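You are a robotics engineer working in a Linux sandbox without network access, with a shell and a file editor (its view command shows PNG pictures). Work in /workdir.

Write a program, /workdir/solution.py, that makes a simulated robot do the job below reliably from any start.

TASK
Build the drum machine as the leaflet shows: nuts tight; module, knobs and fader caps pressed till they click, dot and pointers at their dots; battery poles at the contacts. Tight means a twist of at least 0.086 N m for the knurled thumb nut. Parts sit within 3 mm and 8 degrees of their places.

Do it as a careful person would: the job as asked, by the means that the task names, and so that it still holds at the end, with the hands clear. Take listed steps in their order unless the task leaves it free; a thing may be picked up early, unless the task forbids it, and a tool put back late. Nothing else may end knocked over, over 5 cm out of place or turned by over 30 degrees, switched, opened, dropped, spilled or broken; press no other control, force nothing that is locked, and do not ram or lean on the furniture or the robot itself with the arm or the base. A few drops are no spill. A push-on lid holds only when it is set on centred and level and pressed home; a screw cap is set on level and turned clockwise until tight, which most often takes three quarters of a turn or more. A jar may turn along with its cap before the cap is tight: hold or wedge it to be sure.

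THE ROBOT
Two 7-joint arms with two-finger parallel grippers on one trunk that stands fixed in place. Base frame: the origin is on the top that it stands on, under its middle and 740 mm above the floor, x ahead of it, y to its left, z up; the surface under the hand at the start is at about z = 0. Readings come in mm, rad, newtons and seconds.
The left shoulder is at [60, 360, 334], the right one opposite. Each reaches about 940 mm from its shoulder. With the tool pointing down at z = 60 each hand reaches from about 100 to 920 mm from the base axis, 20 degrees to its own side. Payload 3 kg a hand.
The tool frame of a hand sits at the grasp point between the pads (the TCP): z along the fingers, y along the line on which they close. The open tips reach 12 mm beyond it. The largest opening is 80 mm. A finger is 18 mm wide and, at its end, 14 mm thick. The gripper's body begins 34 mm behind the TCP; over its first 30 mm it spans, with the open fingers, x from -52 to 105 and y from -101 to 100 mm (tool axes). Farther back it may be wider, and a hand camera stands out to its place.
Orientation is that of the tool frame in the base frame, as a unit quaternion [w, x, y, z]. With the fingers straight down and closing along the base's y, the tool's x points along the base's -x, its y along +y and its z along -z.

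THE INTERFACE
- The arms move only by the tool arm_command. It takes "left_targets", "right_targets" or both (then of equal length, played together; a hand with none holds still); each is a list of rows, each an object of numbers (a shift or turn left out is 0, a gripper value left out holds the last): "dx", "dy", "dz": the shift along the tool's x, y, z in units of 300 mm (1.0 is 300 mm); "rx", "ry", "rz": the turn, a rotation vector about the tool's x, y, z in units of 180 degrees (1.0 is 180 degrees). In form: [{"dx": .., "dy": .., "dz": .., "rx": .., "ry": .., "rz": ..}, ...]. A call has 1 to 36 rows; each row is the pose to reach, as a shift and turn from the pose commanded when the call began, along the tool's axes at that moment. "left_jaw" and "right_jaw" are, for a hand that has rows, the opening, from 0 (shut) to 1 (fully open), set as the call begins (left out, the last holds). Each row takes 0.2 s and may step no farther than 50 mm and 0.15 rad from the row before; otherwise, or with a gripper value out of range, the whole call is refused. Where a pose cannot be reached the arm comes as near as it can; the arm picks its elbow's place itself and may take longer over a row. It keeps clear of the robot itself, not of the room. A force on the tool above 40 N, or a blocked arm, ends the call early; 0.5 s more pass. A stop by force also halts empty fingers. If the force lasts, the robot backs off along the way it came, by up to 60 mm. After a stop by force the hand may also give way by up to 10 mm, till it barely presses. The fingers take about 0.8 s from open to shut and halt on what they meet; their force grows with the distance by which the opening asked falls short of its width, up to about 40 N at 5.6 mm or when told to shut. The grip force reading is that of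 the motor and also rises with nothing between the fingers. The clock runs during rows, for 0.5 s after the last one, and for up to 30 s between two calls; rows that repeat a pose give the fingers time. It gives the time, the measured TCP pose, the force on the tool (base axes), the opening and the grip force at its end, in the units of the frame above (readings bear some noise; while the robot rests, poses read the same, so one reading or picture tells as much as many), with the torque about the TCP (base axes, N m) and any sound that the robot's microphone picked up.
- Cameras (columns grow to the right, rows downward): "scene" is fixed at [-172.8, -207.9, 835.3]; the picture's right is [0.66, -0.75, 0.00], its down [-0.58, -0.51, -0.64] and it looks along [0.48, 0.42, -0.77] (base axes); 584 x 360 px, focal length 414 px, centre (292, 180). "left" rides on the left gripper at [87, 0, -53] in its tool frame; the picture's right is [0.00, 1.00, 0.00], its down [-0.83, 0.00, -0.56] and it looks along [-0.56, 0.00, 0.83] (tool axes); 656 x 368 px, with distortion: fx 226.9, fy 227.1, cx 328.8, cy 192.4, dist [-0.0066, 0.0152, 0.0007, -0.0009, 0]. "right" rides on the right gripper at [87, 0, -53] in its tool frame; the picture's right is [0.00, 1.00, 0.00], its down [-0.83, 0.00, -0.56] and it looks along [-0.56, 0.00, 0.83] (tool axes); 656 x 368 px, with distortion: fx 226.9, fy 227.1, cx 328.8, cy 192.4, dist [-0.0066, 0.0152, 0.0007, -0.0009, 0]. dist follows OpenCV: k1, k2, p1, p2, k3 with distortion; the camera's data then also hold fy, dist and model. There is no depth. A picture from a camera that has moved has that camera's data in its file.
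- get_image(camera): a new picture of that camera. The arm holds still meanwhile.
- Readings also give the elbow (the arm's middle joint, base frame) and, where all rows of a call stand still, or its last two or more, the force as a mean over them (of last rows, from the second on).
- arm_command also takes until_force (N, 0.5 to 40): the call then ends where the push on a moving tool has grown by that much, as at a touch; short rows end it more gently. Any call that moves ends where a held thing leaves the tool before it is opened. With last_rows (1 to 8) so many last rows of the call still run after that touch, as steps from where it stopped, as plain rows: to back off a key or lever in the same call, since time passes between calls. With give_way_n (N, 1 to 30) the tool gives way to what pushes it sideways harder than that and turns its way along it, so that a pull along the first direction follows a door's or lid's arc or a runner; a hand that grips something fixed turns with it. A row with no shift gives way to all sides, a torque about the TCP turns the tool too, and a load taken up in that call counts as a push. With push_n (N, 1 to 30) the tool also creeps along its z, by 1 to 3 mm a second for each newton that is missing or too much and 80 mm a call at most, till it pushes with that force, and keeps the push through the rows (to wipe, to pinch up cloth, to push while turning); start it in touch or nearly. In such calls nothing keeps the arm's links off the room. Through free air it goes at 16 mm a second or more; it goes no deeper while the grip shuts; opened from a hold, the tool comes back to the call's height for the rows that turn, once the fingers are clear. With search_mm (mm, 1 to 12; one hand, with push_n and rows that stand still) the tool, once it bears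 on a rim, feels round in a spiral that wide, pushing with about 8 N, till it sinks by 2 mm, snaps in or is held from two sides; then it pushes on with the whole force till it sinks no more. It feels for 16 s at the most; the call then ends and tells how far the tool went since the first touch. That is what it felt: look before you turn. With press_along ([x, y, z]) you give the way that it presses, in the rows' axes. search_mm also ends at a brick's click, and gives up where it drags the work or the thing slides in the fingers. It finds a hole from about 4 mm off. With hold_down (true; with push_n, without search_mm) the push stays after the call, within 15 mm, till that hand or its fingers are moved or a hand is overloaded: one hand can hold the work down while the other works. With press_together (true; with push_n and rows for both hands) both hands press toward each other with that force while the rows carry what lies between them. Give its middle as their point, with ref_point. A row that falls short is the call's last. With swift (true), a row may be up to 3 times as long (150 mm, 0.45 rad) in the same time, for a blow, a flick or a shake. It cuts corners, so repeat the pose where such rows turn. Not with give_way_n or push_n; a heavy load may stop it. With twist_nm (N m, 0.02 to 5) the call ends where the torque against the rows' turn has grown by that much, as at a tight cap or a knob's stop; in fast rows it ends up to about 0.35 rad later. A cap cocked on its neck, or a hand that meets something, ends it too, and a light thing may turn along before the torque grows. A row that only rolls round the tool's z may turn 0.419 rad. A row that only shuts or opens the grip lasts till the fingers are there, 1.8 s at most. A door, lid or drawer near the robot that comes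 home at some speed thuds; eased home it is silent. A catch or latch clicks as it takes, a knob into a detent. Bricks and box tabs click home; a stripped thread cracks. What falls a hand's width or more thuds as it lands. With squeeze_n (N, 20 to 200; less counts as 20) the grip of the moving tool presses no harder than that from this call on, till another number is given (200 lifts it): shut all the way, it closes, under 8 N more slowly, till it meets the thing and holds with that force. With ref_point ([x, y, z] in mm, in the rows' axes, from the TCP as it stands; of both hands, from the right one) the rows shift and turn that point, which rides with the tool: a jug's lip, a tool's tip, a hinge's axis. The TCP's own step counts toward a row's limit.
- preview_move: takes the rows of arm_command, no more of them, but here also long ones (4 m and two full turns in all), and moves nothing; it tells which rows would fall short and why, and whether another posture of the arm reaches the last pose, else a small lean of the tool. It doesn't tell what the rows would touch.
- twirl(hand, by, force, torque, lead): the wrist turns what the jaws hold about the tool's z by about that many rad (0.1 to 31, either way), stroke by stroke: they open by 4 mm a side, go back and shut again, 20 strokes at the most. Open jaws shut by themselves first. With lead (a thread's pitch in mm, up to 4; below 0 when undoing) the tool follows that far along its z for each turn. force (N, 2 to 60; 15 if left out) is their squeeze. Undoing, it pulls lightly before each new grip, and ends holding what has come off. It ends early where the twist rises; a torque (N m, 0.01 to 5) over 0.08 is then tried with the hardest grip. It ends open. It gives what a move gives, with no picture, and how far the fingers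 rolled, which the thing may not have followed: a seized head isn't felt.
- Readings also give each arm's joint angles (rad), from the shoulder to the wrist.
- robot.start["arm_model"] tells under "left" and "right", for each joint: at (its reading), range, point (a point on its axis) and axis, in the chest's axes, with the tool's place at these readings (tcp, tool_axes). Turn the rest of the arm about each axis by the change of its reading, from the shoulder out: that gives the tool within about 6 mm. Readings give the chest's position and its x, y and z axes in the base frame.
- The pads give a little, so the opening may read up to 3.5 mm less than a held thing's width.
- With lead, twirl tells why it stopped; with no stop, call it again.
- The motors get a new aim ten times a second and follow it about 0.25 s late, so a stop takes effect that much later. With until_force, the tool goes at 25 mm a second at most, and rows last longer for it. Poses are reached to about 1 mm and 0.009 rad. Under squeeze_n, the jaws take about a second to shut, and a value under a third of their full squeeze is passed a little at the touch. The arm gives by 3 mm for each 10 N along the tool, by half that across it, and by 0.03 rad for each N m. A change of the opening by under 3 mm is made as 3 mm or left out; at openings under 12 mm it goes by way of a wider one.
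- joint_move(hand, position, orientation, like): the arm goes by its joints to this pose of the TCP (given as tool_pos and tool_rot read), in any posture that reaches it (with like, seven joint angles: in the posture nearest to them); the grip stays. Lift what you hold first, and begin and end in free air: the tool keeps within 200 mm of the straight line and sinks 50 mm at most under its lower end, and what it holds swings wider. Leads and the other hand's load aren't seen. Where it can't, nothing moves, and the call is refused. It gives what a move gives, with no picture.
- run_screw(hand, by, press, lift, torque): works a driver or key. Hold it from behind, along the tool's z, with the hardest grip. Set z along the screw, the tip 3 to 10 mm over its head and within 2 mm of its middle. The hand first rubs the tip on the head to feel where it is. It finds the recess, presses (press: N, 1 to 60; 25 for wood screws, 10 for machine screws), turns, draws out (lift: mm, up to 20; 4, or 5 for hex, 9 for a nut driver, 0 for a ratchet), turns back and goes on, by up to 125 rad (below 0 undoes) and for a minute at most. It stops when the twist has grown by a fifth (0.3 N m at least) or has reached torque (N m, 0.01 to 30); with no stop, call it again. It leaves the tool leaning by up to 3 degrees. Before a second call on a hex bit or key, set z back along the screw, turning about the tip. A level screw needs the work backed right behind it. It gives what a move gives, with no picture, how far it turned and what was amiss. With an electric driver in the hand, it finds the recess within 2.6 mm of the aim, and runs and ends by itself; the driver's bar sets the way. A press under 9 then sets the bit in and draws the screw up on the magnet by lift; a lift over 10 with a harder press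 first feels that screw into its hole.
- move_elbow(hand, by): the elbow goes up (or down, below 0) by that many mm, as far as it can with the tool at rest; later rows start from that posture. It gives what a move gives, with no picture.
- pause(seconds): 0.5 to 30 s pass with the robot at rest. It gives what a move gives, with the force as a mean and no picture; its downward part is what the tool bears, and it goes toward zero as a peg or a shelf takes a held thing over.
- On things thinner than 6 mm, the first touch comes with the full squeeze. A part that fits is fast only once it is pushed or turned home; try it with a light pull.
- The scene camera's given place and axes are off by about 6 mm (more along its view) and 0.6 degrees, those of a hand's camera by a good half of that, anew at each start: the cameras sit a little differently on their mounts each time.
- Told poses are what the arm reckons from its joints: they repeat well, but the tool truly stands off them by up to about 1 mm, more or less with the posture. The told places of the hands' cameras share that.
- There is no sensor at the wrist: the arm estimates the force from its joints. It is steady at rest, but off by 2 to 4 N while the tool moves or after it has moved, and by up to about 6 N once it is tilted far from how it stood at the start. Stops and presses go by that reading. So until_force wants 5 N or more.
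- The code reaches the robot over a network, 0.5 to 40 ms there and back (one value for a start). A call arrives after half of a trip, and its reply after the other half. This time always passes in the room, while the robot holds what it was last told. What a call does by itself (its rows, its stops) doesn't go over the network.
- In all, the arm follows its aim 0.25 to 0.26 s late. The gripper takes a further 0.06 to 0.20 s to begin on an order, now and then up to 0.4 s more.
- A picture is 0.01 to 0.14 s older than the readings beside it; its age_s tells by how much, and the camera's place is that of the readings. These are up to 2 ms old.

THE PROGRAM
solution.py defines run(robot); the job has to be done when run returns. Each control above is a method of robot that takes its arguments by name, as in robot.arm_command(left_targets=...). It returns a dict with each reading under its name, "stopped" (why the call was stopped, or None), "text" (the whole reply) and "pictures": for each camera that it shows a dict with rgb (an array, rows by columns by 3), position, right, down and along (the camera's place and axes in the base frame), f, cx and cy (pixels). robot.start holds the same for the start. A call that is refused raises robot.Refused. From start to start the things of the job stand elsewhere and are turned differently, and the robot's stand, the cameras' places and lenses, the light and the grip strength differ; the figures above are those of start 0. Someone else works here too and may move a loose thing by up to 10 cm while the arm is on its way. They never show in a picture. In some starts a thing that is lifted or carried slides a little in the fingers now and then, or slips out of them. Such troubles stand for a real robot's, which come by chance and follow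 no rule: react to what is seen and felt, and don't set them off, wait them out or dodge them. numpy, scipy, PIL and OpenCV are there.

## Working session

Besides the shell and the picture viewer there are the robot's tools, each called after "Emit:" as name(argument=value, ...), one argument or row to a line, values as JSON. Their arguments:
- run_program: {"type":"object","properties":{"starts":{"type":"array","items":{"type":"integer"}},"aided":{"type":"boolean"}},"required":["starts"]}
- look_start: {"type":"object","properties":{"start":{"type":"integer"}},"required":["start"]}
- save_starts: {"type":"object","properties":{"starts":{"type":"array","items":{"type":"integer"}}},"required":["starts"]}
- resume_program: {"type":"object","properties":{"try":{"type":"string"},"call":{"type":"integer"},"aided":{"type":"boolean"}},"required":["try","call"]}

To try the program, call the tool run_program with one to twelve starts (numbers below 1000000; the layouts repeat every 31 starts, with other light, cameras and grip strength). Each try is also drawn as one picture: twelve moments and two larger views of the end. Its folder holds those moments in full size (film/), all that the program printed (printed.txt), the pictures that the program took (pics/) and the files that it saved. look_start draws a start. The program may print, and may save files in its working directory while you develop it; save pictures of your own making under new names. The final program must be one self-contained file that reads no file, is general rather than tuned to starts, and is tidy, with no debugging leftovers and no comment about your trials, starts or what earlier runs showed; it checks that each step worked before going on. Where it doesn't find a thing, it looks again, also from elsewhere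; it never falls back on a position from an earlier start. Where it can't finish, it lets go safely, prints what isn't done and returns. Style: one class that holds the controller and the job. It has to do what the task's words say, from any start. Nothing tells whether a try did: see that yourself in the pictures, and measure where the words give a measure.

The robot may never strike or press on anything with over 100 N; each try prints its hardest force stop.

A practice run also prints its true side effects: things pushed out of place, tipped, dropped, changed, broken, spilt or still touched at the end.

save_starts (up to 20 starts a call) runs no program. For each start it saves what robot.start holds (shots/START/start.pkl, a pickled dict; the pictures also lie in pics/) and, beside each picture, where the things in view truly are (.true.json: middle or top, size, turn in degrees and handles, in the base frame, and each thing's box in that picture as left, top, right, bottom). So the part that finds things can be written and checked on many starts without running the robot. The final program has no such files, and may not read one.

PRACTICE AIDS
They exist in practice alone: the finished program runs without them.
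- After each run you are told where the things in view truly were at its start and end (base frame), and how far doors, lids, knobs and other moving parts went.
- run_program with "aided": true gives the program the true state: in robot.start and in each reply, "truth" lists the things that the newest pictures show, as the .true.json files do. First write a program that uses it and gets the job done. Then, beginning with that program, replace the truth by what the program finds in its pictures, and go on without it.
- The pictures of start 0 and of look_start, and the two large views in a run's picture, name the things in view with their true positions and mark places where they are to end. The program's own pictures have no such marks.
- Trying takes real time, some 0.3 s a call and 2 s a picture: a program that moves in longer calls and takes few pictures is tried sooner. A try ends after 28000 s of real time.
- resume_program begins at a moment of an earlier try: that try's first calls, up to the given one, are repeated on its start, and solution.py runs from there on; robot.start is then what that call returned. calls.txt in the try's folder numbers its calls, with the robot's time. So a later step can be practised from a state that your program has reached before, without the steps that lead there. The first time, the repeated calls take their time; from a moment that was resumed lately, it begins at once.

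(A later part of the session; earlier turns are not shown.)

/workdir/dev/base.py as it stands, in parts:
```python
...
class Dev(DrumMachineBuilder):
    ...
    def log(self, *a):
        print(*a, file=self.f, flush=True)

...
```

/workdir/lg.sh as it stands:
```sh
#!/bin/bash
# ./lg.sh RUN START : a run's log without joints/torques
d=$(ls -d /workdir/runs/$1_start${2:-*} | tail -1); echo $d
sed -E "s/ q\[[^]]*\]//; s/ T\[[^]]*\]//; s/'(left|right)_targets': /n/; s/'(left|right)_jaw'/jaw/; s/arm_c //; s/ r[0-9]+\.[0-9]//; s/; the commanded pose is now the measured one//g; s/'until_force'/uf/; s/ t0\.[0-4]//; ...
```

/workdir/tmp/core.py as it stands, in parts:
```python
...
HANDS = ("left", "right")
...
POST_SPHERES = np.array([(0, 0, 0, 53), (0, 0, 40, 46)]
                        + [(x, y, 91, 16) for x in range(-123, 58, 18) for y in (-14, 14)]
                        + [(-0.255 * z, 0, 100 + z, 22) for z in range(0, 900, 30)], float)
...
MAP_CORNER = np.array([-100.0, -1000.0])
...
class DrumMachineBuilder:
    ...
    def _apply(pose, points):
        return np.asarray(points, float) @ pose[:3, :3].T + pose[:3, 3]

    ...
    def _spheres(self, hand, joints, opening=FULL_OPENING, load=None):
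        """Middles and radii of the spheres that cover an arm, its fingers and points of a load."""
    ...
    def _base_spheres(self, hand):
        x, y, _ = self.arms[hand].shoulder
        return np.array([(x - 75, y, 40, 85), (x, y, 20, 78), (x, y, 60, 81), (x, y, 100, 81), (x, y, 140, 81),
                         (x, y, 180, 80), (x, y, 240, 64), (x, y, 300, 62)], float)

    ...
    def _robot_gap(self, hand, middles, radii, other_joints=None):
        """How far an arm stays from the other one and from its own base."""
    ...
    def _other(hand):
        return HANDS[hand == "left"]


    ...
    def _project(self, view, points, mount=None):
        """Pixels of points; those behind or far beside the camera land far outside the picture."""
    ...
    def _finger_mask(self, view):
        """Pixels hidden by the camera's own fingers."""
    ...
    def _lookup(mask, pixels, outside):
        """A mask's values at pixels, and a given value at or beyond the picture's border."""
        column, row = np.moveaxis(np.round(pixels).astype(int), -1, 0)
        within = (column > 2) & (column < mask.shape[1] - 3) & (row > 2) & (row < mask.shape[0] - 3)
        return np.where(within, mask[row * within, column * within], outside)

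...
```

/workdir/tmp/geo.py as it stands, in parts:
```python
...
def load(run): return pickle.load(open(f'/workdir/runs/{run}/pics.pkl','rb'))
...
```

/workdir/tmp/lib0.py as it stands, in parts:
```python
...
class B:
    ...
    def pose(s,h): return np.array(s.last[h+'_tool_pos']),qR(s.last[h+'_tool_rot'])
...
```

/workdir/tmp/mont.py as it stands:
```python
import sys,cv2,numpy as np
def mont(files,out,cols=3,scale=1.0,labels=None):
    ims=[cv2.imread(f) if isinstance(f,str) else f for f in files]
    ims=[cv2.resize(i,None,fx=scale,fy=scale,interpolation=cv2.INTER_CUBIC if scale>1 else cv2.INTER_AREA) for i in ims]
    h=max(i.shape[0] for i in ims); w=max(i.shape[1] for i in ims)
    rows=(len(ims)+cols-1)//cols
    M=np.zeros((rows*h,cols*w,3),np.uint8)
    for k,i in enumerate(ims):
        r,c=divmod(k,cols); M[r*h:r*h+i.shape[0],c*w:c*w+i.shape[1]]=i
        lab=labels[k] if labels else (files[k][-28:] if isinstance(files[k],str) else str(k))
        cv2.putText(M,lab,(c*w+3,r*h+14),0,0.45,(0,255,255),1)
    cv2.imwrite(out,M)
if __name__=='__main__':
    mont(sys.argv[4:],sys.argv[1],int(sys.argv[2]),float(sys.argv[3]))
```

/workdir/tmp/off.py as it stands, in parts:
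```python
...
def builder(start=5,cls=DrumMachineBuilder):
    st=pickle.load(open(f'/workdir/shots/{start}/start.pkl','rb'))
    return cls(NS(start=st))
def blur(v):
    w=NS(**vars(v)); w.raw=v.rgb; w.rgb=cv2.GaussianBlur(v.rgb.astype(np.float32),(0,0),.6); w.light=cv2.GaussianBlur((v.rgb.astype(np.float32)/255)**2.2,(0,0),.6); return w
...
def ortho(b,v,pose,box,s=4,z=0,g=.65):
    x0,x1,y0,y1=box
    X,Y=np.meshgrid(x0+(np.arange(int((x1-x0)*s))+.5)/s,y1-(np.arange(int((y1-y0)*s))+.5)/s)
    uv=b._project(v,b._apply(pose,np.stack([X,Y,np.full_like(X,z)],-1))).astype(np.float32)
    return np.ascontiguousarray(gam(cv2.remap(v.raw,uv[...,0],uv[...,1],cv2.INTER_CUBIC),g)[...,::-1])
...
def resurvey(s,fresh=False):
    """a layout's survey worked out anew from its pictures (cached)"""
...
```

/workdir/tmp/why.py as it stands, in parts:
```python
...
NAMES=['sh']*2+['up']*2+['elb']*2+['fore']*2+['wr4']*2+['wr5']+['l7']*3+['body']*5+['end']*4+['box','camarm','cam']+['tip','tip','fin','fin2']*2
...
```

View /workdir/tmp/a.png

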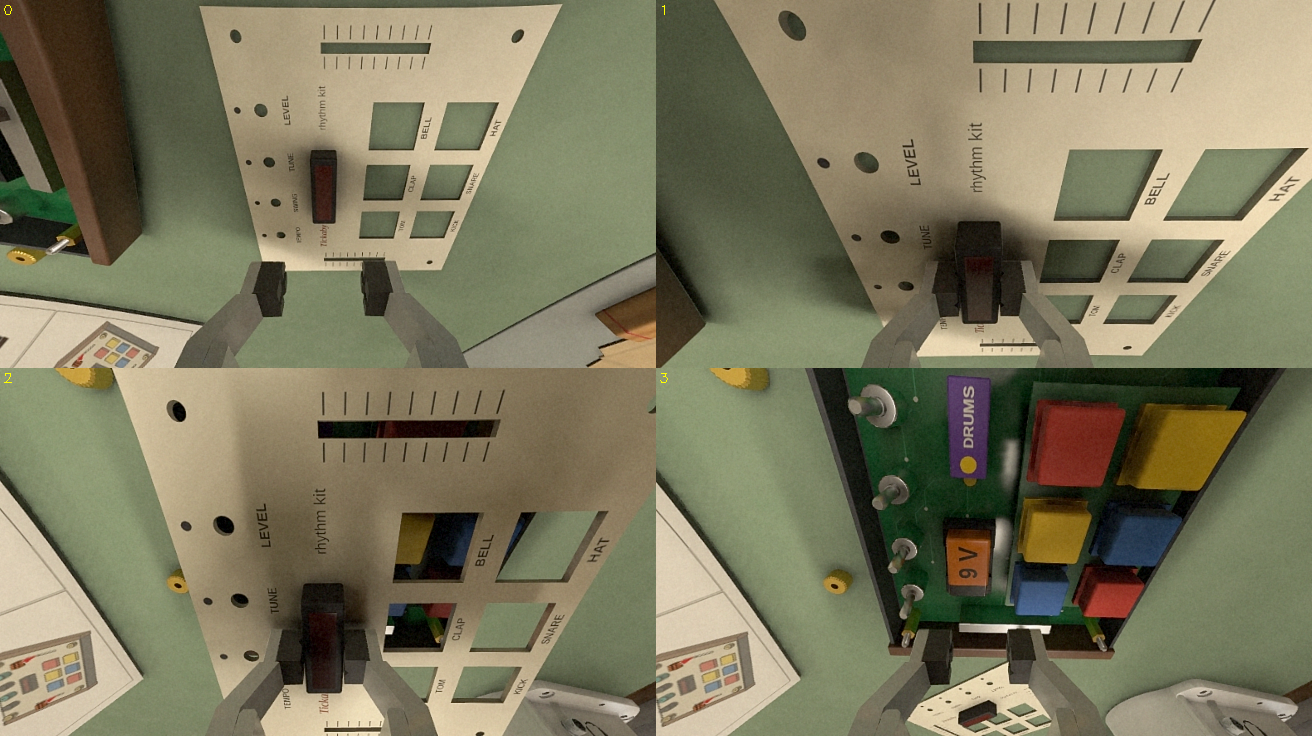

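```bash
cd /workdir; ls runs | grep 038; ls dev tmp | tr '\n' ' '; grep -l probes dev/*.py tmp/*.py; cat $(grep -l probes dev/*.py | tail -1); cat dev/xlib.py | head -40
```

```text
038_start10
038_start5
dev: base.py e1.py e10.py e11.py e12.py e13.py e14.py e15.py e16.py e17.py e18.py e19.py e2.py e20.py e21.py e22.py e3.py e4.py e5.py e6.py e7.py e8.py e9.py full.py which.py xlib.py  tmp: a.png all.sh b.png battery.png core.py cr.py d5.pkl e1.py e2.py e3.py e4.py ed.py fv.py gap.py geo.py kin.py lib0.py m2.py m3.py m4.py map0.pkl map1.pkl map10.pkl map11.pkl map12.pkl map13.pkl map14.pkl map15.pkl map2.pkl map3.pkl map4.pkl map5.pkl map6.pkl map7.pkl map8.pkl map9.pkl module.png mont.py o1.txt o2.txt o3.txt off.py pfit.py probe.pkl re0.pkl re1.pkl re10.pkl re11.pkl re12.pkl re13.pkl re14.pkl re15.pkl re16.pkl re17.pkl re18.pkl re19.pkl re2.pkl re20.pkl re21.pkl re22.pkl re23.pkl re24.pkl re25.pkl re26.pkl re27.pkl re28.pkl re29.pkl re3.pkl re30.pkl re4.pkl re5.pkl re6.pkl re7.pkl re8.pkl re9.pkl slide.py src_032 src_ctx11 sv.py t1.py t10.py t11.py t12.py t13.py t14.py t15.py t16.py t17.py t18.py t19.py t2.py t20.py t21.py t22.py t23.py t24.py t25.py t26.py t27.py t3.py t30.py t31.py t32.py t33.py t34.py t35.py t36.py t37.py t4.py t40.py t41.py t42.py t43.py t44.py t45.py t46.py t47.py t48.py t49.py t5.py t50.py t51.py t52.py t53.py t54.py t55.py t56.py t57.py t58.py t6.py t60.py t61.py t62.py t63.py t64.py t65.py t66.py t67.py t68.py t69.py t7.py t70.py t8.py t9.py truth.py truth_all.pkl why.py dev/e22.py
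tmp/t57.py
tmp/t58.py


import re
class E22(E):
    def main(self):
        s = which(self.robot); rng = np.random.default_rng(s); out = []
        hand = 'left' if s % 2 == 0 else 'right'
        base = self.arms['right'].shoulder * [1, 1, 0]
        self.solid[:] = False; self.distances[:] = 999
        self._rise(); self._take_over(hand, np.array([170., -280.]))
        while time.time() - self.t0 < 200:
            az = rng.uniform(-25, 100); u = np.array([np.cos(np.radians(az)), np.sin(np.radians(az)), 0])
            if rng.uniform() < .55: yaw, lean = az + rng.uniform(-50, 50), rng.uniform(25, 70)
            elif hand == 'left' and rng.uniform() < .4: yaw, lean = rng.uniform(0, 360), rng.uniform(-15, 15)
            else: yaw, lean = az + 180 + rng.uniform(-50, 50), rng.uniform(-30, 0)
            opening = rng.choice([28., 42., 53.])
            pose = self._down(*(base + 250 * u + [0, 0, 130]), yaw, lean)
            goal = self._reach(hand, [pose], opening, near=self._joints(hand))
            if not goal: continue
            try:
                self._travel(goal); self._jaws(hand, opening)
            except self.Trouble as e:
                self.log(e); self.barred.clear(); continue
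            for k in range(12):
                a = np.radians(az + rng.uniform(-12, 12)); u = np.array([np.cos(a), np.sin(a), 0])
                z = rng.choice([15., 25., 60., 100.]); y2, l2 = yaw + rng.uniform(-15, 15), lean + rng.uniform(-8, 8)
                poses = [self._down(*(base + r * u + [0, 0, z]), y2, l2) for r in [235] + list(205 - 3.0 * np.arange(35))]
                rows = []
                for p in poses:
                    tw = self._between(self.aim[hand], p).reshape(2, 3) @ self.aim[hand][:3, :3] / [[300.], [180.]]
                    rows.append(dict(zip(("dx", "dy", "dz", "rx", "ry", "rz"), tw.ravel().tolist())))
                t = self.robot.preview_move(**{hand + '_targets': rows})['text']
                out.append(dict(hand=hand, poses=np.array(poses), text=t, opening=opening, q=self._joints(hand), other=self._joints(self._other(hand))))
                self.log(hand, round(az), round(y2), round(l2), z, t[:230])
        pickle.dump(out, open('probes.pkl', 'wb'))


JOB = E22


PL = np.eye(6)[[0, 1, 5]]
XY = np.eye(6)[[0, 1]]


class X(Dev):
    def go(self, hand, pose):
        qs = self._solve(hand, pose)
        cost = self._strain(hand, qs) + 0.05 * np.abs(qs - self._joints(hand)).sum(1)
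        return self._swing(hand, pose, qs[cost.argmin()])

    def true(self, name, k=0):
        t = [t for t in self.truth if name in t['name']][k]
        return self._pose(t['centre'][0], t['centre'][1], 0, t['yaw'])

    def logtruth(self, *names):
        for t in self.truth or []:
            if any(n in t['name'] for n in names):
                self.log('    TRUTH', t['name'], t['centre'], t['yaw'], t['tilt'], t['foot_top_z'])

    def pic(self, hand, tag):
        self.tag = tag
        return self._snap(hand)

    def calib(self, hand, case, yaws):
        E = self._board_edges(); shots = []
        for yaw, z in yaws:
            self.go(hand, self._down(case[0, 3], case[1, 3], z, yaw))
            v = self.pic(hand, 'calib'); shots.append((v, v.rgb[..., 0].copy(), lambda p: E, self._finger_mask(v)))
        f = self._fit(shots, case, PL, [8, 6, 4, 3, 2, 2], np.zeros(6))
        self.mount[hand], self.case = f.mount, f.pose
        self.log('CAL', hand, self.show(f.pose), f.mount.tolist(), f.share)

    def fitpart(self, v, kind, pose, free=PL, reaches=(5, 3, 2)):
        g = self._fit([self._part_shot(v, kind)], pose, free, reaches)
        self.log('FIT', kind, self.show(g.pose), g.matched, round(g.share, 2))
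        return g.pose

    def fitcase(self, v, hide=()):
```

```bash
cd /workdir; cat tmp/t58.py; cd tmp; python3 - <<'E'
import pickle,collections,re
for s in (5,10):
    P=pickle.load(open(f'/workdir/runs/038_start{s}/probes.pkl','rb'))
    print(len(P), collections.Counter(re.sub(r'[\d.]+','N',p['text'])[:140] for p in P).most_common(6))
print(P[0]['text'])
E
```

```text
from why import *
D=[d for s in (10,5) for d in pickle.load(open(f'/workdir/runs/038_start{s}/probes.pkl','rb'))]
b=builder(5); P=[]; O=[]; W=[]
for d in D:
    m=re.search(r'row (\d+): ([^;]*);',d['text'])
    if not m or 'meet' not in m[2]: continue
    k=int(m[1])-1
    if k<2: continue
    pose=(d['poses'][k]+d['poses'][k-1])/2; h=d['hand']
    q=b._nearest(h,pose,d['q'])
    if not q: continue
    M,r=b._spheres(h,q[0],d['opening'])
    own=b._base_spheres('right')
    G=np.linalg.norm(M[0,8:,None]-own[:,:3],axis=2)-r[8:,None]-own[:,3]; i=G.min(1).argmin()
    if NAMES[8+i] in('wr4','wr5') or M[0,8+i,2]>230 or (h=='right' and q[0][3]>3.0): continue
    P.append(pose); O.append(d['opening']); W.append((h[0],'other' in m[2],NAMES[8+i]))
P+=[b._down(181.86,-275.41,53.64,78.3,48),b._down(180.8,-281.8,44.9,77.8,48.2)]; O+=[53,53]; W+=[('r',False,'s6')]*2
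P=np.array(P); O=np.array(O); print(len(P))
P[:,:2,3]-=[60,-360]
pickle.dump((P,O,W),open('probe.pkl','wb'))
from scipy.optimize import least_squares
ZS=np.array([0,40,80,120,150,180,210.])
def model(x,fixed=True):
    R=x[:7]; S=x[7:].reshape(-1,4)
    S=np.vstack([S,S*[1,-1,1,1]])
    C=np.einsum('nij,sj->nsi',P[:,:3,:3],S[:,:3])+P[:,None,:3,3]
    zz=np.linspace(0,210,43); RR=np.interp(zz,ZS,R); rad=np.hypot(C[...,0],C[...,1])
    G=(np.hypot(rad[...,None]-RR,C[...,2:3]-zz)*np.where(rad[...,None]<RR,1,1)).min(2)-S[:,3]
    return G
S0=np.array([(0,0,-130,53),(0,0,-66,32),(0,36,-66,32),(0,72,-66,32),(0,87,-48,16),(0,87,-85,16),(-32,0,-65,22),(55,0,-70,20),(92,0,-66,21),(0,47,0,14),(0,0,0,14)],float); S0[:,3]+=35
x0=np.r_[np.full(7,62.),S0.ravel()]
def res(x): return np.r_[model(x).min(1),(x-x0)*.08]
f=least_squares(res,x0,loss='soft_l1')
G=model(f.x); print(f.x[:7]); print(np.c_[f.x[7:].reshape(-1,4),np.bincount(G.argmin(1)%len(S0),minlength=len(S0))]); e=G.min(1); print(np.percentile(e,[0,5,25,50,75,95,100]),e[-2:])
for k in np.argsort(-np.abs(e))[:8]: print(W[k],e[k].round(1),sh(b,P[k]),O[k])
132 [('right hand would fall short: row N, N, N, N, N, N, N, N, N, N, N, N, N, N, N, N, N, N, N, N, N, N, N, N, N, N, N, N, N, N, N, N, N, N, N (ro', 9), ("right hand would fall short: row N, N, N, N, N, N, N, N, N, N, N, N, N, N, N (row N: the arm would meet the robot's body; short by N mm and ", 7), ("right hand would fall short: row N, N, N, N, N, N, N, N, N, N, N, N, N, N, N, N (row N: the arm would meet the robot's body; short by N mm a", 6), ("right hand would fall short: row N, N, N, N, N, N, N, N, N, N, N (row N: the arm would meet the robot's body; short by N mm and N rad; no cl", 6), ("right hand would fall short: row N, N, N, N, N, N, N, N, N, N, N, N (row N: the arm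 would meet the robot's body; short by N mm and N rad; no", 6), ('right hand would fall short: row N, N, N, N, N, N, N, N, N, N, N, N, N, N, N, N, N, N, N, N, N, N, N, N, N, N, N (row N: joint N, N at its e', 4)]
132 [("left hand would fall short: row N, N, N, N, N, N, N, N, N, N, N, N, N, N (row N: the arm would meet the robot's body; short by N mm and N ra", 13), ("left hand would fall short: row N, N, N, N, N, N, N, N, N, N (row N: the arm would meet the robot's body; short by N mm and N rad; no clear ", 10), ("left hand would fall short: row N, N, N, N, N, N, N, N, N, N, N, N, N, N, N (row N: the arm would meet the robot's body; short by N mm and N", 10), ("left hand would fall short: row N, N, N, N, N, N, N, N, N, N, N, N, N, N, N, N, N (row N: the arm would meet the robot's body; short by N mm", 8), ("left hand would fall short: row N, N, N, N, N, N, N, N, N, N, N, N, N, N, N, N, N, N, N, N, N (row N: the arm would meet the robot's body; s", 7), ("left hand would fall short: row N, N, N, N, N, N, N, N, N, N, N, N, N, N, N, N, N, N (row N: the arm would meet the robot's body; short by N", 6)]
left hand would fall short: row 18, 19, 20, 21, 22, 23, 24, 25, 26, 27, 28, 29, 30, 31, 32, 33, 34, 35, 36 (row 18: the arm would meet the robot's body; short by 3.0 mm and 0.0 rad; no clear posture reaches the last pose from here)
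```

```bash
cd /workdir/tmp; cat why.py | head -30; cat > t71.py <<'E'
from why import *
import glob
b=builder(5)
for d in sorted(glob.glob('/workdir/runs/0[34]*_start*')):
    if not os.path.exists(d+'/log.txt') or '/038' in d or int(d.split('/')[-1][:3])<33: continue
    q={}
    for l in open(d+'/log.txt'):
        m=re.match(r' +#(\d+) \S+ ([lr]) \{.*?-> (\[.*?\] y\S+ t\S+).* w([-\d.]+) g\S+ q\[(.*?)\]',l)
        if not m: continue
        h=HANDS[m[2]=='r']; q[h]=np.array(m[5].split(),float)
        if ('would meet' in l or 'arm near' in l) and len(q)==2:
            o=b._other(h); M,r=b._spheres(h,q[h],float(m[4])); T,s=b._spheres(o,q[o])
            rest=np.vstack([np.c_[T[0],s],b._base_spheres(o),b._base_spheres(h),POST_SPHERES]); names=NAMES[:len(s)]+['ob%d'%k for k in range(8)]+['b%d'%k for k in range(8)]+['post']*99
            G=np.linalg.norm(M[0,4:,None]-rest[:,:3],axis=2)-r[4:,None]-rest[:,3]; i,j=np.unravel_index(G.argmin(),G.shape)
            print(d.split('/')[-1],m[1],m[2],m[3],'body' if "robot's body" in l else 'arm',NAMES[4+i],names[j],round(G.min(),1),'robot',b._robot_gap(h,M,r,q[o]).round(1))
E
python3 t71.py
```

```text
from off import *
NAMES=['sh']*2+['up']*2+['elb']*2+['fore']*2+['wr4']*2+['wr5']+['l7']*3+['body']*5+['end']*4+['box','camarm','cam']+['tip','tip','fin','fin2']*2
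def why(b,hand,pose,opening,ignore):
    q=b._solve(hand,pose)
    if not len(q): return 'noIK'
    q=q[np.argsort(b._strain(hand,q))]; q=np.vstack([q[:2],q[2::4]])[:60]
    m,r=b._spheres(hand,q,opening); oj=b._rest_posture(b._other(hand),pose[:3,3])
    rob=b._robot_gap(hand,m,r,oj); room=b._room_gap(m[:,4:],r[4:],ignore)
    k=np.argmax(np.minimum(rob-ROBOT_GAP,room-ROOM_GAP)-1e-3*np.arange(len(q)))
    def worst(f):
        v=[]
        for i in range(4,len(r)):
            rr=np.full(len(r),-500.); rr[i]=r[i]; v.append(f(m[k:k+1],rr)[0])
        return NAMES[4+int(np.argmin(v))]
    sv=b.distances; b.distances=np.full_like(sv,999); thing=b._room_gap(m[k:k+1,4:],r[4:],ignore)[0]; b.distances=sv
    return f"rob {rob[k]:.0f}{'('+worst(lambda m,r:b._robot_gap(hand,m,r,oj))+')' if rob[k]<ROBOT_GAP else ''} room {room[k]:.0f}{'('+worst(lambda m,r:b._room_gap(m,r,ignore))+(' thing' if thing<=room[k]+1e-6 else ' map')+')' if room[k]<ROOM_GAP else ''}"
def patch(b,V,c,half=110,s=2):
    pose=b._pose(*c[:2],0,-90)
    v=max(V[:-4],key=lambda v:v.centre[2]/np.linalg.norm(v.centre-[c[0],c[1],0])*(~b._lookup(b._finger_mask(v),b._project(v,np.array([c[0],c[1],0.])),True)))
    im=ortho(b,v,pose,(-half,half,-half,half),s,0,.8)
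    X,Y=np.meshgrid(-half+(np.arange(2*half*s)+.5)/s,half-(np.arange(2*half*s)+.5)/s)
    P=b._apply(pose,np.stack([X,Y,0*X],-1)); ce=np.clip(np.round((P[...,:2]-MAP_CORNER)/MAP_CELL).astype(int),0,np.array(MAP_SHAPE)-1)
    H=b.solid.sum(0)[ce[...,0],ce[...,1]]
    hm=cv2.applyColorMap(np.clip(H*20,0,255).astype(np.uint8),cv2.COLORMAP_TURBO); hm[H==0]=0
    for t in b._things(): hm[np.abs(b._distance(t,P+[0,0,6 if t.kind!='plate' else 1.5]))<.6]=255
    return np.hstack([im,hm])
if __name__=='__main__':
    ims=[];names=[]
    for a in sys.argv[1:]:
        s,x,y=map(int,a.split(',')); b,V=resurvey(s)
033_start3 182 l [ 163.5 -241.2   99.3] y-101.4 t0.5 body body ob5 23.5 robot [23.5]
033_start3 348 l [272.2 100.   91.1] y-85.6 t11.9 body wr5 b7 118.1 robot [115.7]
036_start2 208 l [  -5.6 -115.9  125.4] y-44.7 t0.3 body cam post 28.0 robot [114.8]
036_start2 233 l [ 81.4 -42.4 140. ] y156.4 t4.1 body tip post 30.2 robot [136.8]
036_start3 135 l [ 160.6 -237.6   96.9] y-101.9 t0.3 body box ob5 27.0 robot [27.]
036_start6 143 r [ 182.4 -275.1   54.1] y78.3 t48.0 body tip b2 34.0 robot [34.]
036_start6 187 r [ 181.  -281.5   45.2] y78.0 t48.1 body tip b2 29.9 robot [29.9]
040_start78 384 l [ 274.1 -387.8  135.8] y-175.2 t1.8 arm box ob5 79.6 robot [79.6]
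040_start78 572 l [ 258.9 -333.8  197.1] y-159.1 t6.3 arm l7 sh 77.5 robot [77.5]
040_start78 617 l [ 282.7 -384.   141.7] y-173.7 t2.7 arm box ob5 88.1 robot [88.1]
040_start78 672 l [ 301.1 -375.9  156.4] y-170.5 t4.3 arm wr5 sh 106.5 robot [106.5]
040_start78 737 l [ 282.2 -383.9  142.2] y-173.9 t2.9 arm box ob5 90.5 robot [90.5]
040_start78 793 l [ 313.7 -370.7  165.5] y-168.2 t5.0 arm wr5 sh 111.8 robot [111.8]
040_start78 838 l [ 282.2 -383.2  142.4] y-173.9 t2.9 arm box ob5 86.3 robot [86.3]
040_start86 234 r [246.6 360.  132.8] y151.9 t1.4 arm wr4 sh 46.3 robot [46.3]
040_start88 169 l [239.5 137.9  72.7] y-174.5 t0.1 body wr5 b7 94.9 robot [46.4]
040_start90 207 l [  60.1 -228.9   28. ] y-108.8 t28.0 body wr5 post 19.9 robot [32.]
040_start90 218 r [  61.2 -220.2   40.3] y-107.8 t20.0 body box b3 30.5 robot [30.5]
040_start90 231 l [  52.3 -233.2   43.3] y-103.5 t29.5 body tip ob2 28.9 robot [28.9]
040_start90 235 l [  76.  -185.5  105.1] y-92.8 t17.4 body cam post 48.0 robot [60.9]
040_start90 269 l [  75.2 -195.9  108.8] y-86.5 t25.4 body cam post 47.5 robot [59.5]
040_start90 310 l [  60.4 -228.9   26.9] y-108.4 t28.1 body box ob3 31.2 robot [31.2]
040_start90 322 r [  60.7 -220.6   38.4] y-107.4 t19.8 body box b3 30.4 robot [30.4]
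```

```bash
cd /workdir; grep -n '#38[0-5] \|#67[0-2] ' runs/040_start78/log.txt | sed -E "s/ T\[[^]]*\]//; s/ F\[[^]]*\]//; s/ +/ /g; s/stops so far[^|]*//" | cut -c1-520;  grep -n '#23[2-4] ' runs/040_start86/log.txt | sed -E "s/ T\[[^]]*\]//; s/ F\[[^]]*\]//; s/ +/ /g; s/stops so far[^|]*//" | cut -c1-420; grep -n '#207 \|#23[45] ' runs/040_start90/log.txt | sed -E "s/ T\[[^]]*\]//; s/ F\[[^]]*\]//; s/ +/ /g; s/stops so far[^|]*//" | cut -c1-420
```

```text
644: #380 joint r {} -> [ 331.5 -492.3 599.9] y42.7 t0.0 w8.4 g0.1 q[ 0.08 -0.74 -0.28 2. -0.2 1.86 -0.93] t684 r3.7 
645: #381 joint r {} -> [ 283.8 -722.3 721.7] y-54.0 t4.9 w8.4 g0.0 q[-0.24 -0.12 -0.72 1.1 0.01 2.13 -0. ] t686 r1.6 
646: #382 joint l {} -> [604.4 214.9 599.9] y-50.9 t0.3 w16.7 g0.0 q[-0.88 0.16 0.72 1.21 -0.11 1.81 0.7 ] t689 r2.4 
647: #383 arm_c l {'left_targets': 18} -> [ 507.4 -223.6 336.7] y-128.5 t10.4 w16.7 g0.1 q[-1.15 0.67 0.29 1.11 0.01 1.39 1.32] t694 r3.0 
648: #384 arm_c l {'left_targets': 13} -> [ 274.1 -387.8 135.8] y-175.2 t1.8 w16.7 g0.2 q[-0.74 1.49 -1.46 0.95 1.46 1.54 1.38] t700 r4.3 left hand out of reach, approached as far as the arm can: row 12 (row 12: the arm would meet the other arm; short by 10.0 mm and 0.017 rad) | 
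652: #385 joint l {} -> [ 327.8 -206.1 244.9] y-137.1 t0.3 w16.7 g0.0 q[-0.24 0.55 -1.02 1.85 0.54 1.05 0.92] t705 r3.6 
996: #670 joint l {} -> [590.9 200. 600.4] y-51.8 t0.3 w16.7 g0.2 q[-1.15 0.15 0.96 1.25 -0.12 1.8 0.69] t1218 r2.5 
997: #671 arm_c l {'left_targets': 18} -> [ 484.9 -240.2 334.9] y-131.3 t14.0 w16.7 g0.1 q[-1.34 0.71 0.52 1.11 -0.09 1.39 1.37] t1222 r3.5 
998: #672 arm_c l {'left_targets': 13} -> [ 301.1 -375.9 156.4] y-170.5 t4.3 w16.7 g0.1 q[-0.76 1.26 -1.11 0.97 1.11 1.43 1.36] t1227 r4.1 STOP stopped in row 12 (left hand): the arm was blocked (arm near the other arm); the commanded pose is now the measured one left hand out of reach, approached as far as the arm can: row 11 (row 11: the arm would meet the other arm; short by 9.0 mm and 0.017 rad) | | stopped in row 12 (left hand): the arm was blocked (arm near the other arm); the commanded pose is now the measur
369: #232 joint l {} -> [282.9 727.6 719.1] y54.0 t5.3 w47.2 g0.0 q[ 0.1 -0.12 0.85 1.1 -0. 2.12 -0. ] t390 r2.4 
370: #233 joint r {} -> [312.5 185.4 166.7] y109.0 t0.2 w27.5 g42.9 q[ 0.56 0.45 0.61 2.01 -0.35 0.79 -0.53] t393 r2.6 
371: #234 arm_c r {'right_targets': 9} -> [246.6 360. 132.8] y151.9 t1.4 w27.5 g43.3 q[ 0.56 1.5 1.49 1.26 -1.48 1.49 -0.83] t397 r4.3 right hand out of reach, approached as far as the arm can: row 8 (row 8: the arm would meet the other arm; short by 31.0 mm and 0.105 rad)
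354: #207 arm_c l {'until_force': 12, 'left_targets': 4, 'left_jaw': 42.0} -> [ 60.1 -228.9 28. ] y-108.8 t28.0 w42.1 g0.2 q[-1.13 0.72 -0.46 2.26 -0.35 -0.24 0.83] t326 r2.5 left hand out of reach, approached as far as the arm can: row 3 (row 3: the arm would meet the robot's body; short by 11.0 mm and 0.0 rad)
391: #234 joint r {} -> [ 350.3 -803.8 648.5] y-54.8 t3.5 w47.6 g0.1 q[ 1.42 -0.14 -2.33 1.1 -0.04 1.94 0.03] t386 r1.5 
392: #235 arm_c l {'left_targets': 6} -> [ 76. -185.5 105.1] y-92.8 t17.4 w51.9 g0.1 q[-1.46 0.34 -0.03 2.37 0.69 0.2 -0.5 ] t387 r1.0 left hand out of reach, approached as far as the arm can: row 3 (row 3: the arm would meet the robot's body; short by 5.0 mm and 0.035 rad)
```

```bash
cd /workdir; ./lg.sh 040 86 | awk '/^STEP 5/{f=1} f{print}' | cut -c1-150 | tail -n +24 | head -75; cd tmp; cat t24.py
```

```text
 #221 l {n5} -> [262.7 82.4 97.1] y98.9 t12.1 F[-0.5, -2.6, -0.6] w47.2 g0.0 t368 
 HOVER right [260.21 99.72 0. ] y53.9 grip [0. 0. 23.] y-0.0 t0.0 w 42 cost 0.5
 #222 joint l {} -> [294.3 321.6 303.2] y-149.0 F[-1.3, -2.8, 0.3] w47.2 g0.0 t372 
 #223 joint l {} -> [315.1 786. 675.5] y54.8 t6.7 F[0.0, -2.3, -1.4] w47.2 g0.0 t376 
 #224 joint r {} -> [592.3 -317.9 497.4] y4.1 F[-1.9, -0.2, 0.3] w32.5 g0.1 t379 
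 #225 joint r {} -> [260.3 100. 97.8] y53.7 F[-0.1, -0.5, 0.3] w32.5 g0.1 t381 
 #226 r {n1} -> [260.4 99.9 97.9] y53.7 F[-0.1, -0.5, 0.5] w32.5 g0.0 t382 
 #227 pic 49 right hover pad
 fit 1 3 [261.15 101.45 0. ] y54.8 d [-0.06 -0.27 0. 0. 0. 1.86] 63 0.98
 #228 r {uf: 12, n4, jaw: 42.0} -> [261.3 101. 22.7] y54.7 F[-1.1, 0.5, -0.4] w42.5 g0.1 t386 
 #229 r {'squeeze_n': 200, n1, jaw: 0.0} -> [261.3 101.1 22.8] y54.7 F[-0.9, 0.6, 0.1] w27.5 g43.2 t387 
 #230 pic 50 right grasp pad
 fit 1 2 [261.34 101.19 0.17] y54.8 d [-0.06 -0.08 0.17 0. 0. 0. ] 19 0.63
 HELD [-0.1 -0.02 22.63] y-0.1
 #231 r {n2} -> [261.4 101.6 98. ] y54.7 F[-1.5, -0.1, -1.6] w27.5 g42.5 t388 
 #232 joint l {} -> [282.9 727.6 719.1] y54.0 t5.3 F[1.4, -0.9, -1.2] w47.2 g0.0 t390 
 #233 joint r {} -> [312.5 185.4 166.7] y109.0 F[-1.6, 0.6, -1.0] w27.5 g42.9 t393 
 #234 r {n9} -> [246.6 360. 132.8] y151.9 t1.4 F[-1.0, -0.1, -0.5] w27.5 g43.3 t397 right hand out of reach, approached as far as the arm can: row 8 (
TROUBLE attempt the right hand did not arrive: it fell short @ ['_deliver', '_deliver', '_view_from', '_travel', '_expect_at']
STEP 5 pad red t397 real 411 call 234
 #235 r {n2} -> [316.4 359.7 133.2] y151.9 t1.3 F[-2.4, 1.2, 0.5] w27.5 g43.3 t398 
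 #236 r {n16} -> [251.6 383.3 96.9] y-111.3 F[-2.1, -1.4, -1.2] w27.5 g43.6 t401 
 #237 r {n1} -> [252.1 383.2 97.4] y-111.3 F[-2.1, -1.4, -1.2] w27.5 g43.0 t402 
 #238 pic 51 right seat pad
 fit 1 2 [252.07 383.03 74.9 ] y-111.2 d [0. -0. 0.13 0. 0. 0. ] 14 0.47
 HOLD pad [0. -0. 0.13 0. 0. 0. ]
 fit 2 3 [296.89 320.36 0. ] y-111.1 d [0.35 -0.19 0. 0. 0. -0.25] 235 0.84
 fit 1 6 [296.86 320.37 -0.05] y-110.8 d [-0.03 0. -0.05 -0.01 -0.03 0.26] 147 0.9
 #239 r {uf: 12, n3} -> [251.9 383.2 61.9] y-110.9 F[-0.4, 1.5, 1.3] w27.5 g43.3 t404 
 #240 r {uf: 9, n5} -> [252. 383.1 54. ] y-110.9 F[-2.0, 1.6, 1.3] w27.5 g43.0 t406 
 INSERTED pad foot-rest -0.9 off [-0.33 -0.33 3.59 -0.16 0.05 0.01]
 #241 r {n1, jaw: 32.5} -> [251.9 383.1 54. ] y-110.9 F[-1.9, 1.7, 1.0] w32.5 g0.1 t407 
 #242 r {n4} -> [251.9 383.4 96.9] y-110.9 F[-0.6, -0.5, -0.3] w32.5 g0.1 t408 
 #243 pic 52 right verify pad
 fit 2 3 [296.69 320.64 0. ] y-110.9 d [-0.17 0.28 0. 0. 0. -0.11] 227 0.79
 fit 1 6 [296.57 320.8 0.22] y-110.7 d [-0.12 0.16 0.22 0.03 0. 0.2 ] 147 0.87
 fit 1 3 [251.95 383.66 27.22] y-111.1 d [0. -0. -0.04 -0. 0. -0.33] 57 0.89
 ONSEAT pad [0. -0. -1.04 -0. 0. -0.33]
 TRUTH drum machine case [295.0, 320.0, 26.0] -111.0 0 [0.0, 52.0]
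 TRUTH red drum pad [251.0, 384.0, 37.0] -111.0 0 [28.0, 46.0]
STEP 6 pad blue t408 real 427 call 243
 HOVER right [432.14 157.83 0. ] y-0.0 grip [0. 0. 23.] y180.0 t0.0 w 42 cost 0.5
 #244 l {n2} -> [296.9 765.1 693.5] y54.5 t7.0 F[-0.7, -4.5, 0.1] w47.2 g0.0 t411 
 #245 r {n6} -> [310.4 324.2 265.1] y-111.1 F[-1.3, 0.6, -1.8] w32.5 g0.0 t413 
 #246 joint r {} -> [432.5 157.4 98.3] y-180.0 F[-1.4, 1.2, 0.2] w32.5 g0.0 t416 
 #247 r {n1} -> [432.2 157.6 98.1] y-180.0 F[-1.9, 1.2, 0.2] w32.5 g0.0 t416 
 #248 pic 53 right hover pad
 fit 1 3 [432.19 160.03 0. ] y-0.6 d [0.05 0.2 0. 0. 0. 0.43] 64 1.0
 #249 r {uf: 12, n4, jaw: 42.0} -> [431.9 159.9 23.4] y179.5 F[-0.6, 0.5, 0.7] w42.5 g0.0 t420 
 #250 r {'squeeze_n': 200, n1, jaw: 0.0} -> [431.8 159.9 23.4] y179.5 F[-0.5, 0.2, 0.9] w27.5 g42.8 t422 
 #251 pic 54 right grasp pad
 fit 1 2 [433.1 160.33 1.57] y-0.6 d [0.41 -0.01 0.71 0. 0. 0. ] 16 0.55
 HELD [-1.29 -0.44 21.83] y-179.9
 #252 r {n2} -> [432.1 159.6 97.9] y179.5 F[-1.3, 0.0, 0.1] w27.5 g43.2 t423 
 #253 joint l {} -> [285.4 740.2 711.4] y54.4 t6.1 F[1.0, -0.4, 0.5] w47.2 g0.1 t424 
 #254 joint r {} -> [334.7 236.9 109.7] y170.2 F[-1.9, -0.1, 0.4] w27.5 g43.2 t425 
 #255 r {n5} -> [235.9 343.2 97. ] y159.3 F[-2.0, -0.2, 1.2] w27.5 g43.1 t428 
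 #256 r {n1} -> [236. 342.9 96.9] y159.3 F[-1.6, -0.4, 1.1] w27.5 g43.4 t428 
 #257 pic 55 right seat pad
 fit 1 2 [237.19 342.33 75.14] y-20.8 d [0. 0. 0.07 0. 0. 0. ] 15 0.5
 HOLD pad [-0.18 -0.47 0.07 -0. 0. -0. ]
 fit 2 3 [296.52 320.39 0. ] y-111.0 d [-0.05 -0.41 0. 0. 0. -0.29] 194 0.91
 fit 1 6 [296.5 320.41 -0.02] y-111.0 d [-0.02 0.02 -0.02 -0.01 0.02 0.02] 102 0.89
 #258 r {uf: 12, n3} -> [235.4 343.7 62.1] y159.3 F[-1.7, -0.1, 1.9] w27.5 g43.1 t431 
 #259 r {uf: 9, n3} -> [235.6 343.7 57.9] y159.3 F[-0.8, 0.1, 2.7] w27.5 g42.5 t432 
 INSERTED pad foot-rest 3.6 off [0.01 -0.19 8.15 -0.13 -0.01 0.18]
 #260 r {n1, jaw: 32.5} -> [235.9 343.6 58.2] y159.2 F[0.5, -1.6, 3.0] w32.2 g0.1 t433 
 #261 r {n3} -> [235.7 343.4 96.8] y159.3 F[-1.2, -1.0, -0.5] w32.5 g0.0 t434 
 #262 pic 56 right verify pad
 fit 2 3 [296.45 321.08 0. ] y-111.2 d [-0.06 0.66 0. 0. 0. -0.2 ] 188 0.94
 fit 1 6 [296.47 321.09 -0.02] y-111.2 d [0.02 0.02 -0.02 -0.01 0.02 0.03] 96 0.94
 fit 1 3 [236.77 344.15 33.14] y-111.5 d [-0.03 -0.08 0.14 -0. -0. -0.28] 41 0.64
 ONSEAT pad [-0.03 -0.08 5.14 -0. -0. -0.28]
 TRUTH drum machine case [295.0, 321.0, 26.0] -111.0 0 [0.0, 52.0]
 TRUTH blue drum pad [232.0, 345.0, 40.0] -111.0 9 [28.0, 51.0]
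from off import *
import time
class P(DrumMachineBuilder):
    def setq(self,h,q): self.state[h+'_joint angles']=(q*self.arms[h].signs).tolist()
    def _travel(self,goal):
        try: r=self._route(goal.hand,goal.joints)
        except self.Trouble:
            h=goal.hand; q=self._joints(h); f=lambda l:f"rob {l.robot:.0f} room {l.room:.0f} tame {l.tame}"
            self.note+=f"\n      from {sh(self,self._chain(h,q).tool[0])} {q} {f(self._leg(h,q,q))}\n      to {sh(self,goal.pose)} {goal.joints} {f(self._leg(h,goal.joints,goal.joints))}\n      direct {f(self._leg(h,q,goal.joints))} other {self._joints(self._other(h))} held {bool(self.held[h])}\n   "
            self.barred.append(goal); raise
        self.parked.discard(goal.hand); self.setq(goal.hand,goal.joints)
        self.note+=f" [{goal.hand[0]}{len(r)}{'r' if min(l.robot for _,l in r)<SWING_GAP else ''}{'' if min(l.tools[:,2,2].max() for _,l in r)<-.97 else ' tilt%d'%np.degrees(np.arccos(-max(l.tools[:,2,2].max() for _,l in r)))}]"
    def take(self,pick):
        h=pick.hand; self._take_over(h,pick.pose[:3,3]); self._travel(pick)
        self.loose=[p for p in self.loose if p is not pick.part]; self.held[h]=NS(thing=pick.part,pose=np.linalg.inv(pick.grip)); self.state[h+'_width']=pick.opening-12
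def run(s,verbose):
    b,V=resurvey(s); b.__class__=P; b.parked=set(HANDS); t0=time.process_time(); out=[]
    for p in b.loose:
        if p.kind=='plate': p.colour='cream'
    for step in STEPS:
        b.note=''; flag=False; b.leeway=0
        parts=[p for p in b.loose if b._sort(p)==b._sort(step)]
        try:
            if not parts: raise b.Trouble('no part')
            seatings={h:b._seatings(h,step) for h in HANDS}
            if not any(seatings.values()): raise b.Trouble('no seating')
            plan=b._plan(parts,step,seatings)
            if not plan or plan.cost>FLIP and b._cheapest([plan,b._relay_plan(parts,step,seatings)]).spot is not None:
                flag=True
                r=b._relay_plan(parts,step,seatings)
                if not r: b.leeway=4; b.note+=' LEEWAY'; r=b._relay_plan(parts,step,seatings)
                if not r: raise b.Trouble('no relay '+str([p.pose[:2,3] for p in parts]))
                b.note+=f" RELAY {r.pick.hand} {sh(b,r.pick.part.pose)} grip {sh(b,r.pick.grip)} w{r.pick.opening:.0f} c{r.pick.pinch.cost:.1f}/{r.pick.cost:.1f} -> {sh(b,r.spot)}"
                b.take(r.pick); b._take_over(r.pick.hand,r.spot[:3,3]); b._travel(b._dip(r.pick.hand,r.spot@r.pick.grip,0.,r.pick.opening,(),r.pick.joints)); b.held[r.pick.hand]=None; r.pick.part.pose=r.spot; b.loose.append(r.pick.part)
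                plan=b._plan(parts,step,seatings)
            h=plan.pick.hand
            b.take(plan.pick); b._take_over(h,plan.seating.pose[:3,3]); b._travel(plan.seating); b.held[h]=None; b.done.append(step)
            b.note+=f" {h} cost {plan.cost:.1f} pick {plan.pick.pose[:2,3].round()} q5 {plan.pick.joints[4]:.1f}->{plan.seating.joints[4]:.1f}"+(f" stroke {b._stroke(h,plan.seating.joints)}" if step.kind=='nut' else '')
            flag|=plan.cost>9 or max(abs(plan.pick.joints[4]),abs(plan.seating.joints[4]))>.7 or any(c in b.note for c in ('4]','5]','4r','5r','6]','6r'))
        except b.Trouble as e:
            b.note+=' TROUBLE '+str(e); flag=True; b.held=dict.fromkeys(HANDS)
        out.append(h[0] if 'TROUBLE' not in b.note else '!')
        if flag or verbose: print('  ',s,step.kind,step.colour,b.note)
    print(s,''.join(out),'case',sh(b,b.case.pose),'cpu',round(time.process_time()-t0))
for s in sys.argv[2:]: run(int(s),int(sys.argv[1]))
```

```bash
cd /workdir/tmp; cat > t72.py <<'E'
from off import *
ims=[]
for s in map(int,sys.argv[1:]):
    b,V=resurvey(s); V=[v for v in V if v.centre[2]>400]
    fr=[]
    # leaflet face plane: foot x=531, leaning back 27 deg
    col=b.solid[0][int((560-MAP_CORNER[0])/5)]; lab,n=ndimage.label(ndimage.binary_closing(col,np.ones(3)))
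    runs=[np.flatnonzero(lab==k+1) for k in range(n)]; runs=[r*5+MAP_CORNER[1] for r in runs if 70<len(r)<100]
    print(s,[(r[0],r[-1]) for r in runs])
    yc=min([(r[0]+r[-1])/2 for r in runs],key=lambda y:abs(y-b.case.pose[1,3])) if runs else b.case.pose[1,3]
    a=np.radians(27); P=np.eye(4); P[:3,0]=0,-1,0; P[:3,1]=np.sin(a),0,np.cos(a); P[:3,2]=np.cross(P[:3,0],P[:3,1]); P[:3,3]=531,yc,0
    pts=b._apply(P,[(x,y,0) for x in (-200,0,200) for y in (10,150,280)])
    def sc(v):
        d=v.centre-pts[4]; return (~b._lookup(b._finger_mask(v),b._project(v,pts),True)).mean()**3*max(d@P[:3,2],0)/(d@d)
    v=max(V,key=sc); im=ortho(b,v,P,(-215,215,0,300),1,0,.9); cv2.putText(im,str(s),(3,14),0,.5,(0,0,255)); ims.append(im)
mont(ims,'a.png',4,1.0,labels=['']*len(ims))
E
python3 t72.py 0 1 2 3 16 17 24 28
```

```text
0 [(np.float64(-605.0), np.float64(-185.0)), (np.float64(75.0), np.float64(495.0))]
1 [(np.float64(-840.0), np.float64(-390.0)), (np.float64(-125.0), np.float64(295.0)), (np.float64(670.0), np.float64(1090.0))]
2 [(np.float64(-610.0), np.float64(-180.0)), (np.float64(75.0), np.float64(495.0))]
3 [(np.float64(-835.0), np.float64(-385.0)), (np.float64(-105.0), np.float64(310.0)), (np.float64(670.0), np.float64(1090.0))]
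16 [(np.float64(-945.0), np.float64(-480.0)), (np.float64(-225.0), np.float64(195.0))]
17 [(np.float64(-995.0), np.float64(-580.0))]
24 [(np.float64(-610.0), np.float64(-185.0)), (np.float64(75.0), np.float64(495.0))]
28 [(np.float64(-840.0), np.float64(-385.0)), (np.float64(-125.0), np.float64(295.0)), (np.float64(670.0), np.float64(1090.0))]
```

View /workdir/tmp/a.png

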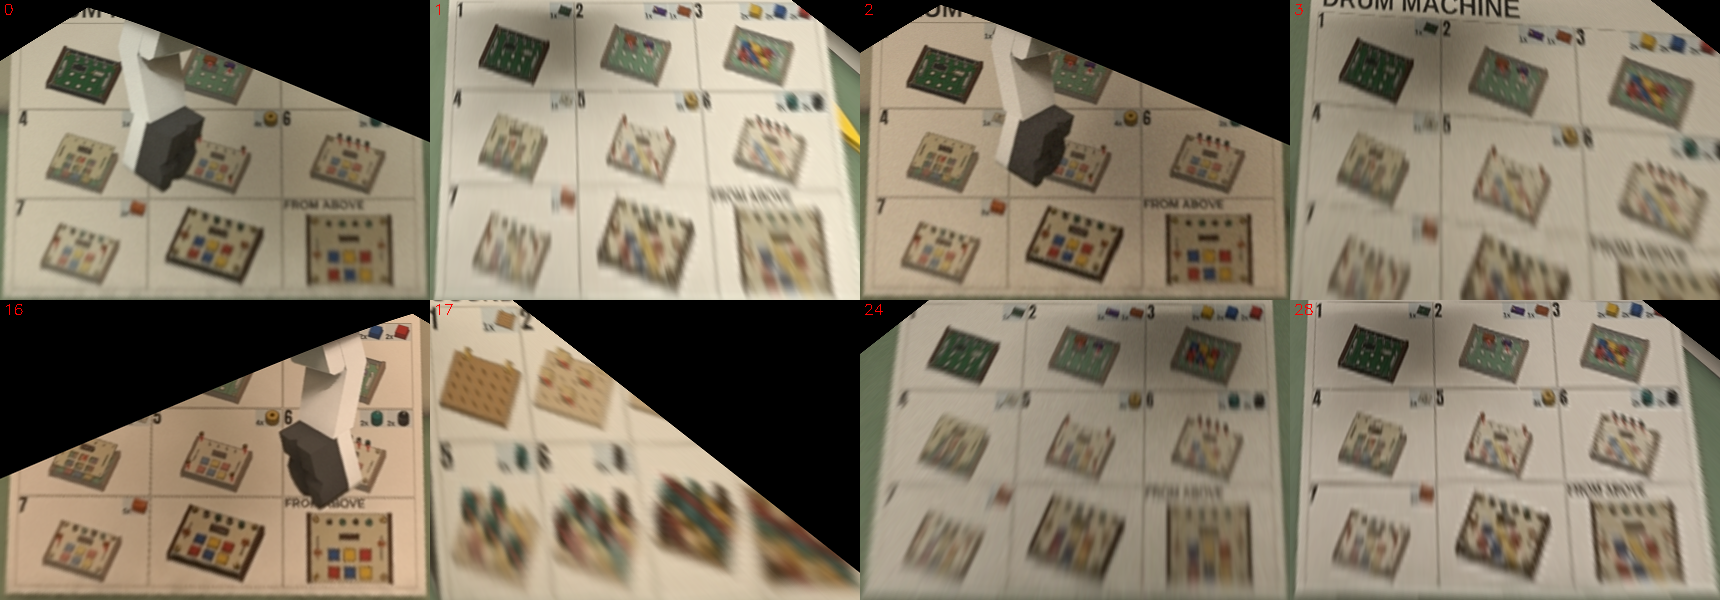

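```bash
cd /workdir/tmp; cat > t72.py <<'E'
from off import *
ims=[]
for s in range(31):
    b,V=resurvey(s); V=list(V)
    col=b.solid[0][int((545-MAP_CORNER[0])/5)]; lab,n=ndimage.label(col)
    runs=[np.flatnonzero(lab==k+1) for k in range(n)]; runs=[r*5+MAP_CORNER[1] for r in runs if 70<len(r)<130]
    yc=min([(r[0]+r[-1])/2 for r in runs],key=lambda y:abs(y-b.case.pose[1,3])) if runs else b.case.pose[1,3]
    if abs(yc-b.case.pose[1,3])>150: yc=b.case.pose[1,3]
    st=b.robot.start
    for c,p in st['pictures'].items():
        V.append(blur(NS(camera=c,rgb=p['rgb'],centre=np.array(p['position'],float),axes=np.stack([p['right'],p['down'],p['along']],1),focal=np.array([p['f'],p.get('fy',p['f'])]),middle=np.array([p['cx'],p['cy']]),dist=np.array(p.get('dist',np.zeros(5))),tool=None,width=80)))
    a=np.radians(27); P=np.eye(4); P[:3,0]=0,-1,0; P[:3,1]=np.sin(a),0,np.cos(a); P[:3,2]=np.cross(P[:3,0],P[:3,1]); P[:3,3]=531,yc,0
    pts=b._apply(P,[(x,y,0) for x in (90,135,180) for y in (10,45,80)])
    def sc(v):
        u=b._project(v,pts); J=np.c_[u[7]-u[1],u[5]-u[3]]/[90,70]
        return (~b._lookup(b._finger_mask(v),u,True)).all()*np.linalg.svd(J)[1][1]*(np.linalg.det(J)<0)*(.6 if v.camera=='scene' else 1)
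    v=max(V,key=sc); im=ortho(b,v,P,(65,205,-5,110),1.4,0,.9); ims.append(im)
mont(ims,'a.png',8,1.0)
E
python3 t72.py
```

```text
(no output)
```

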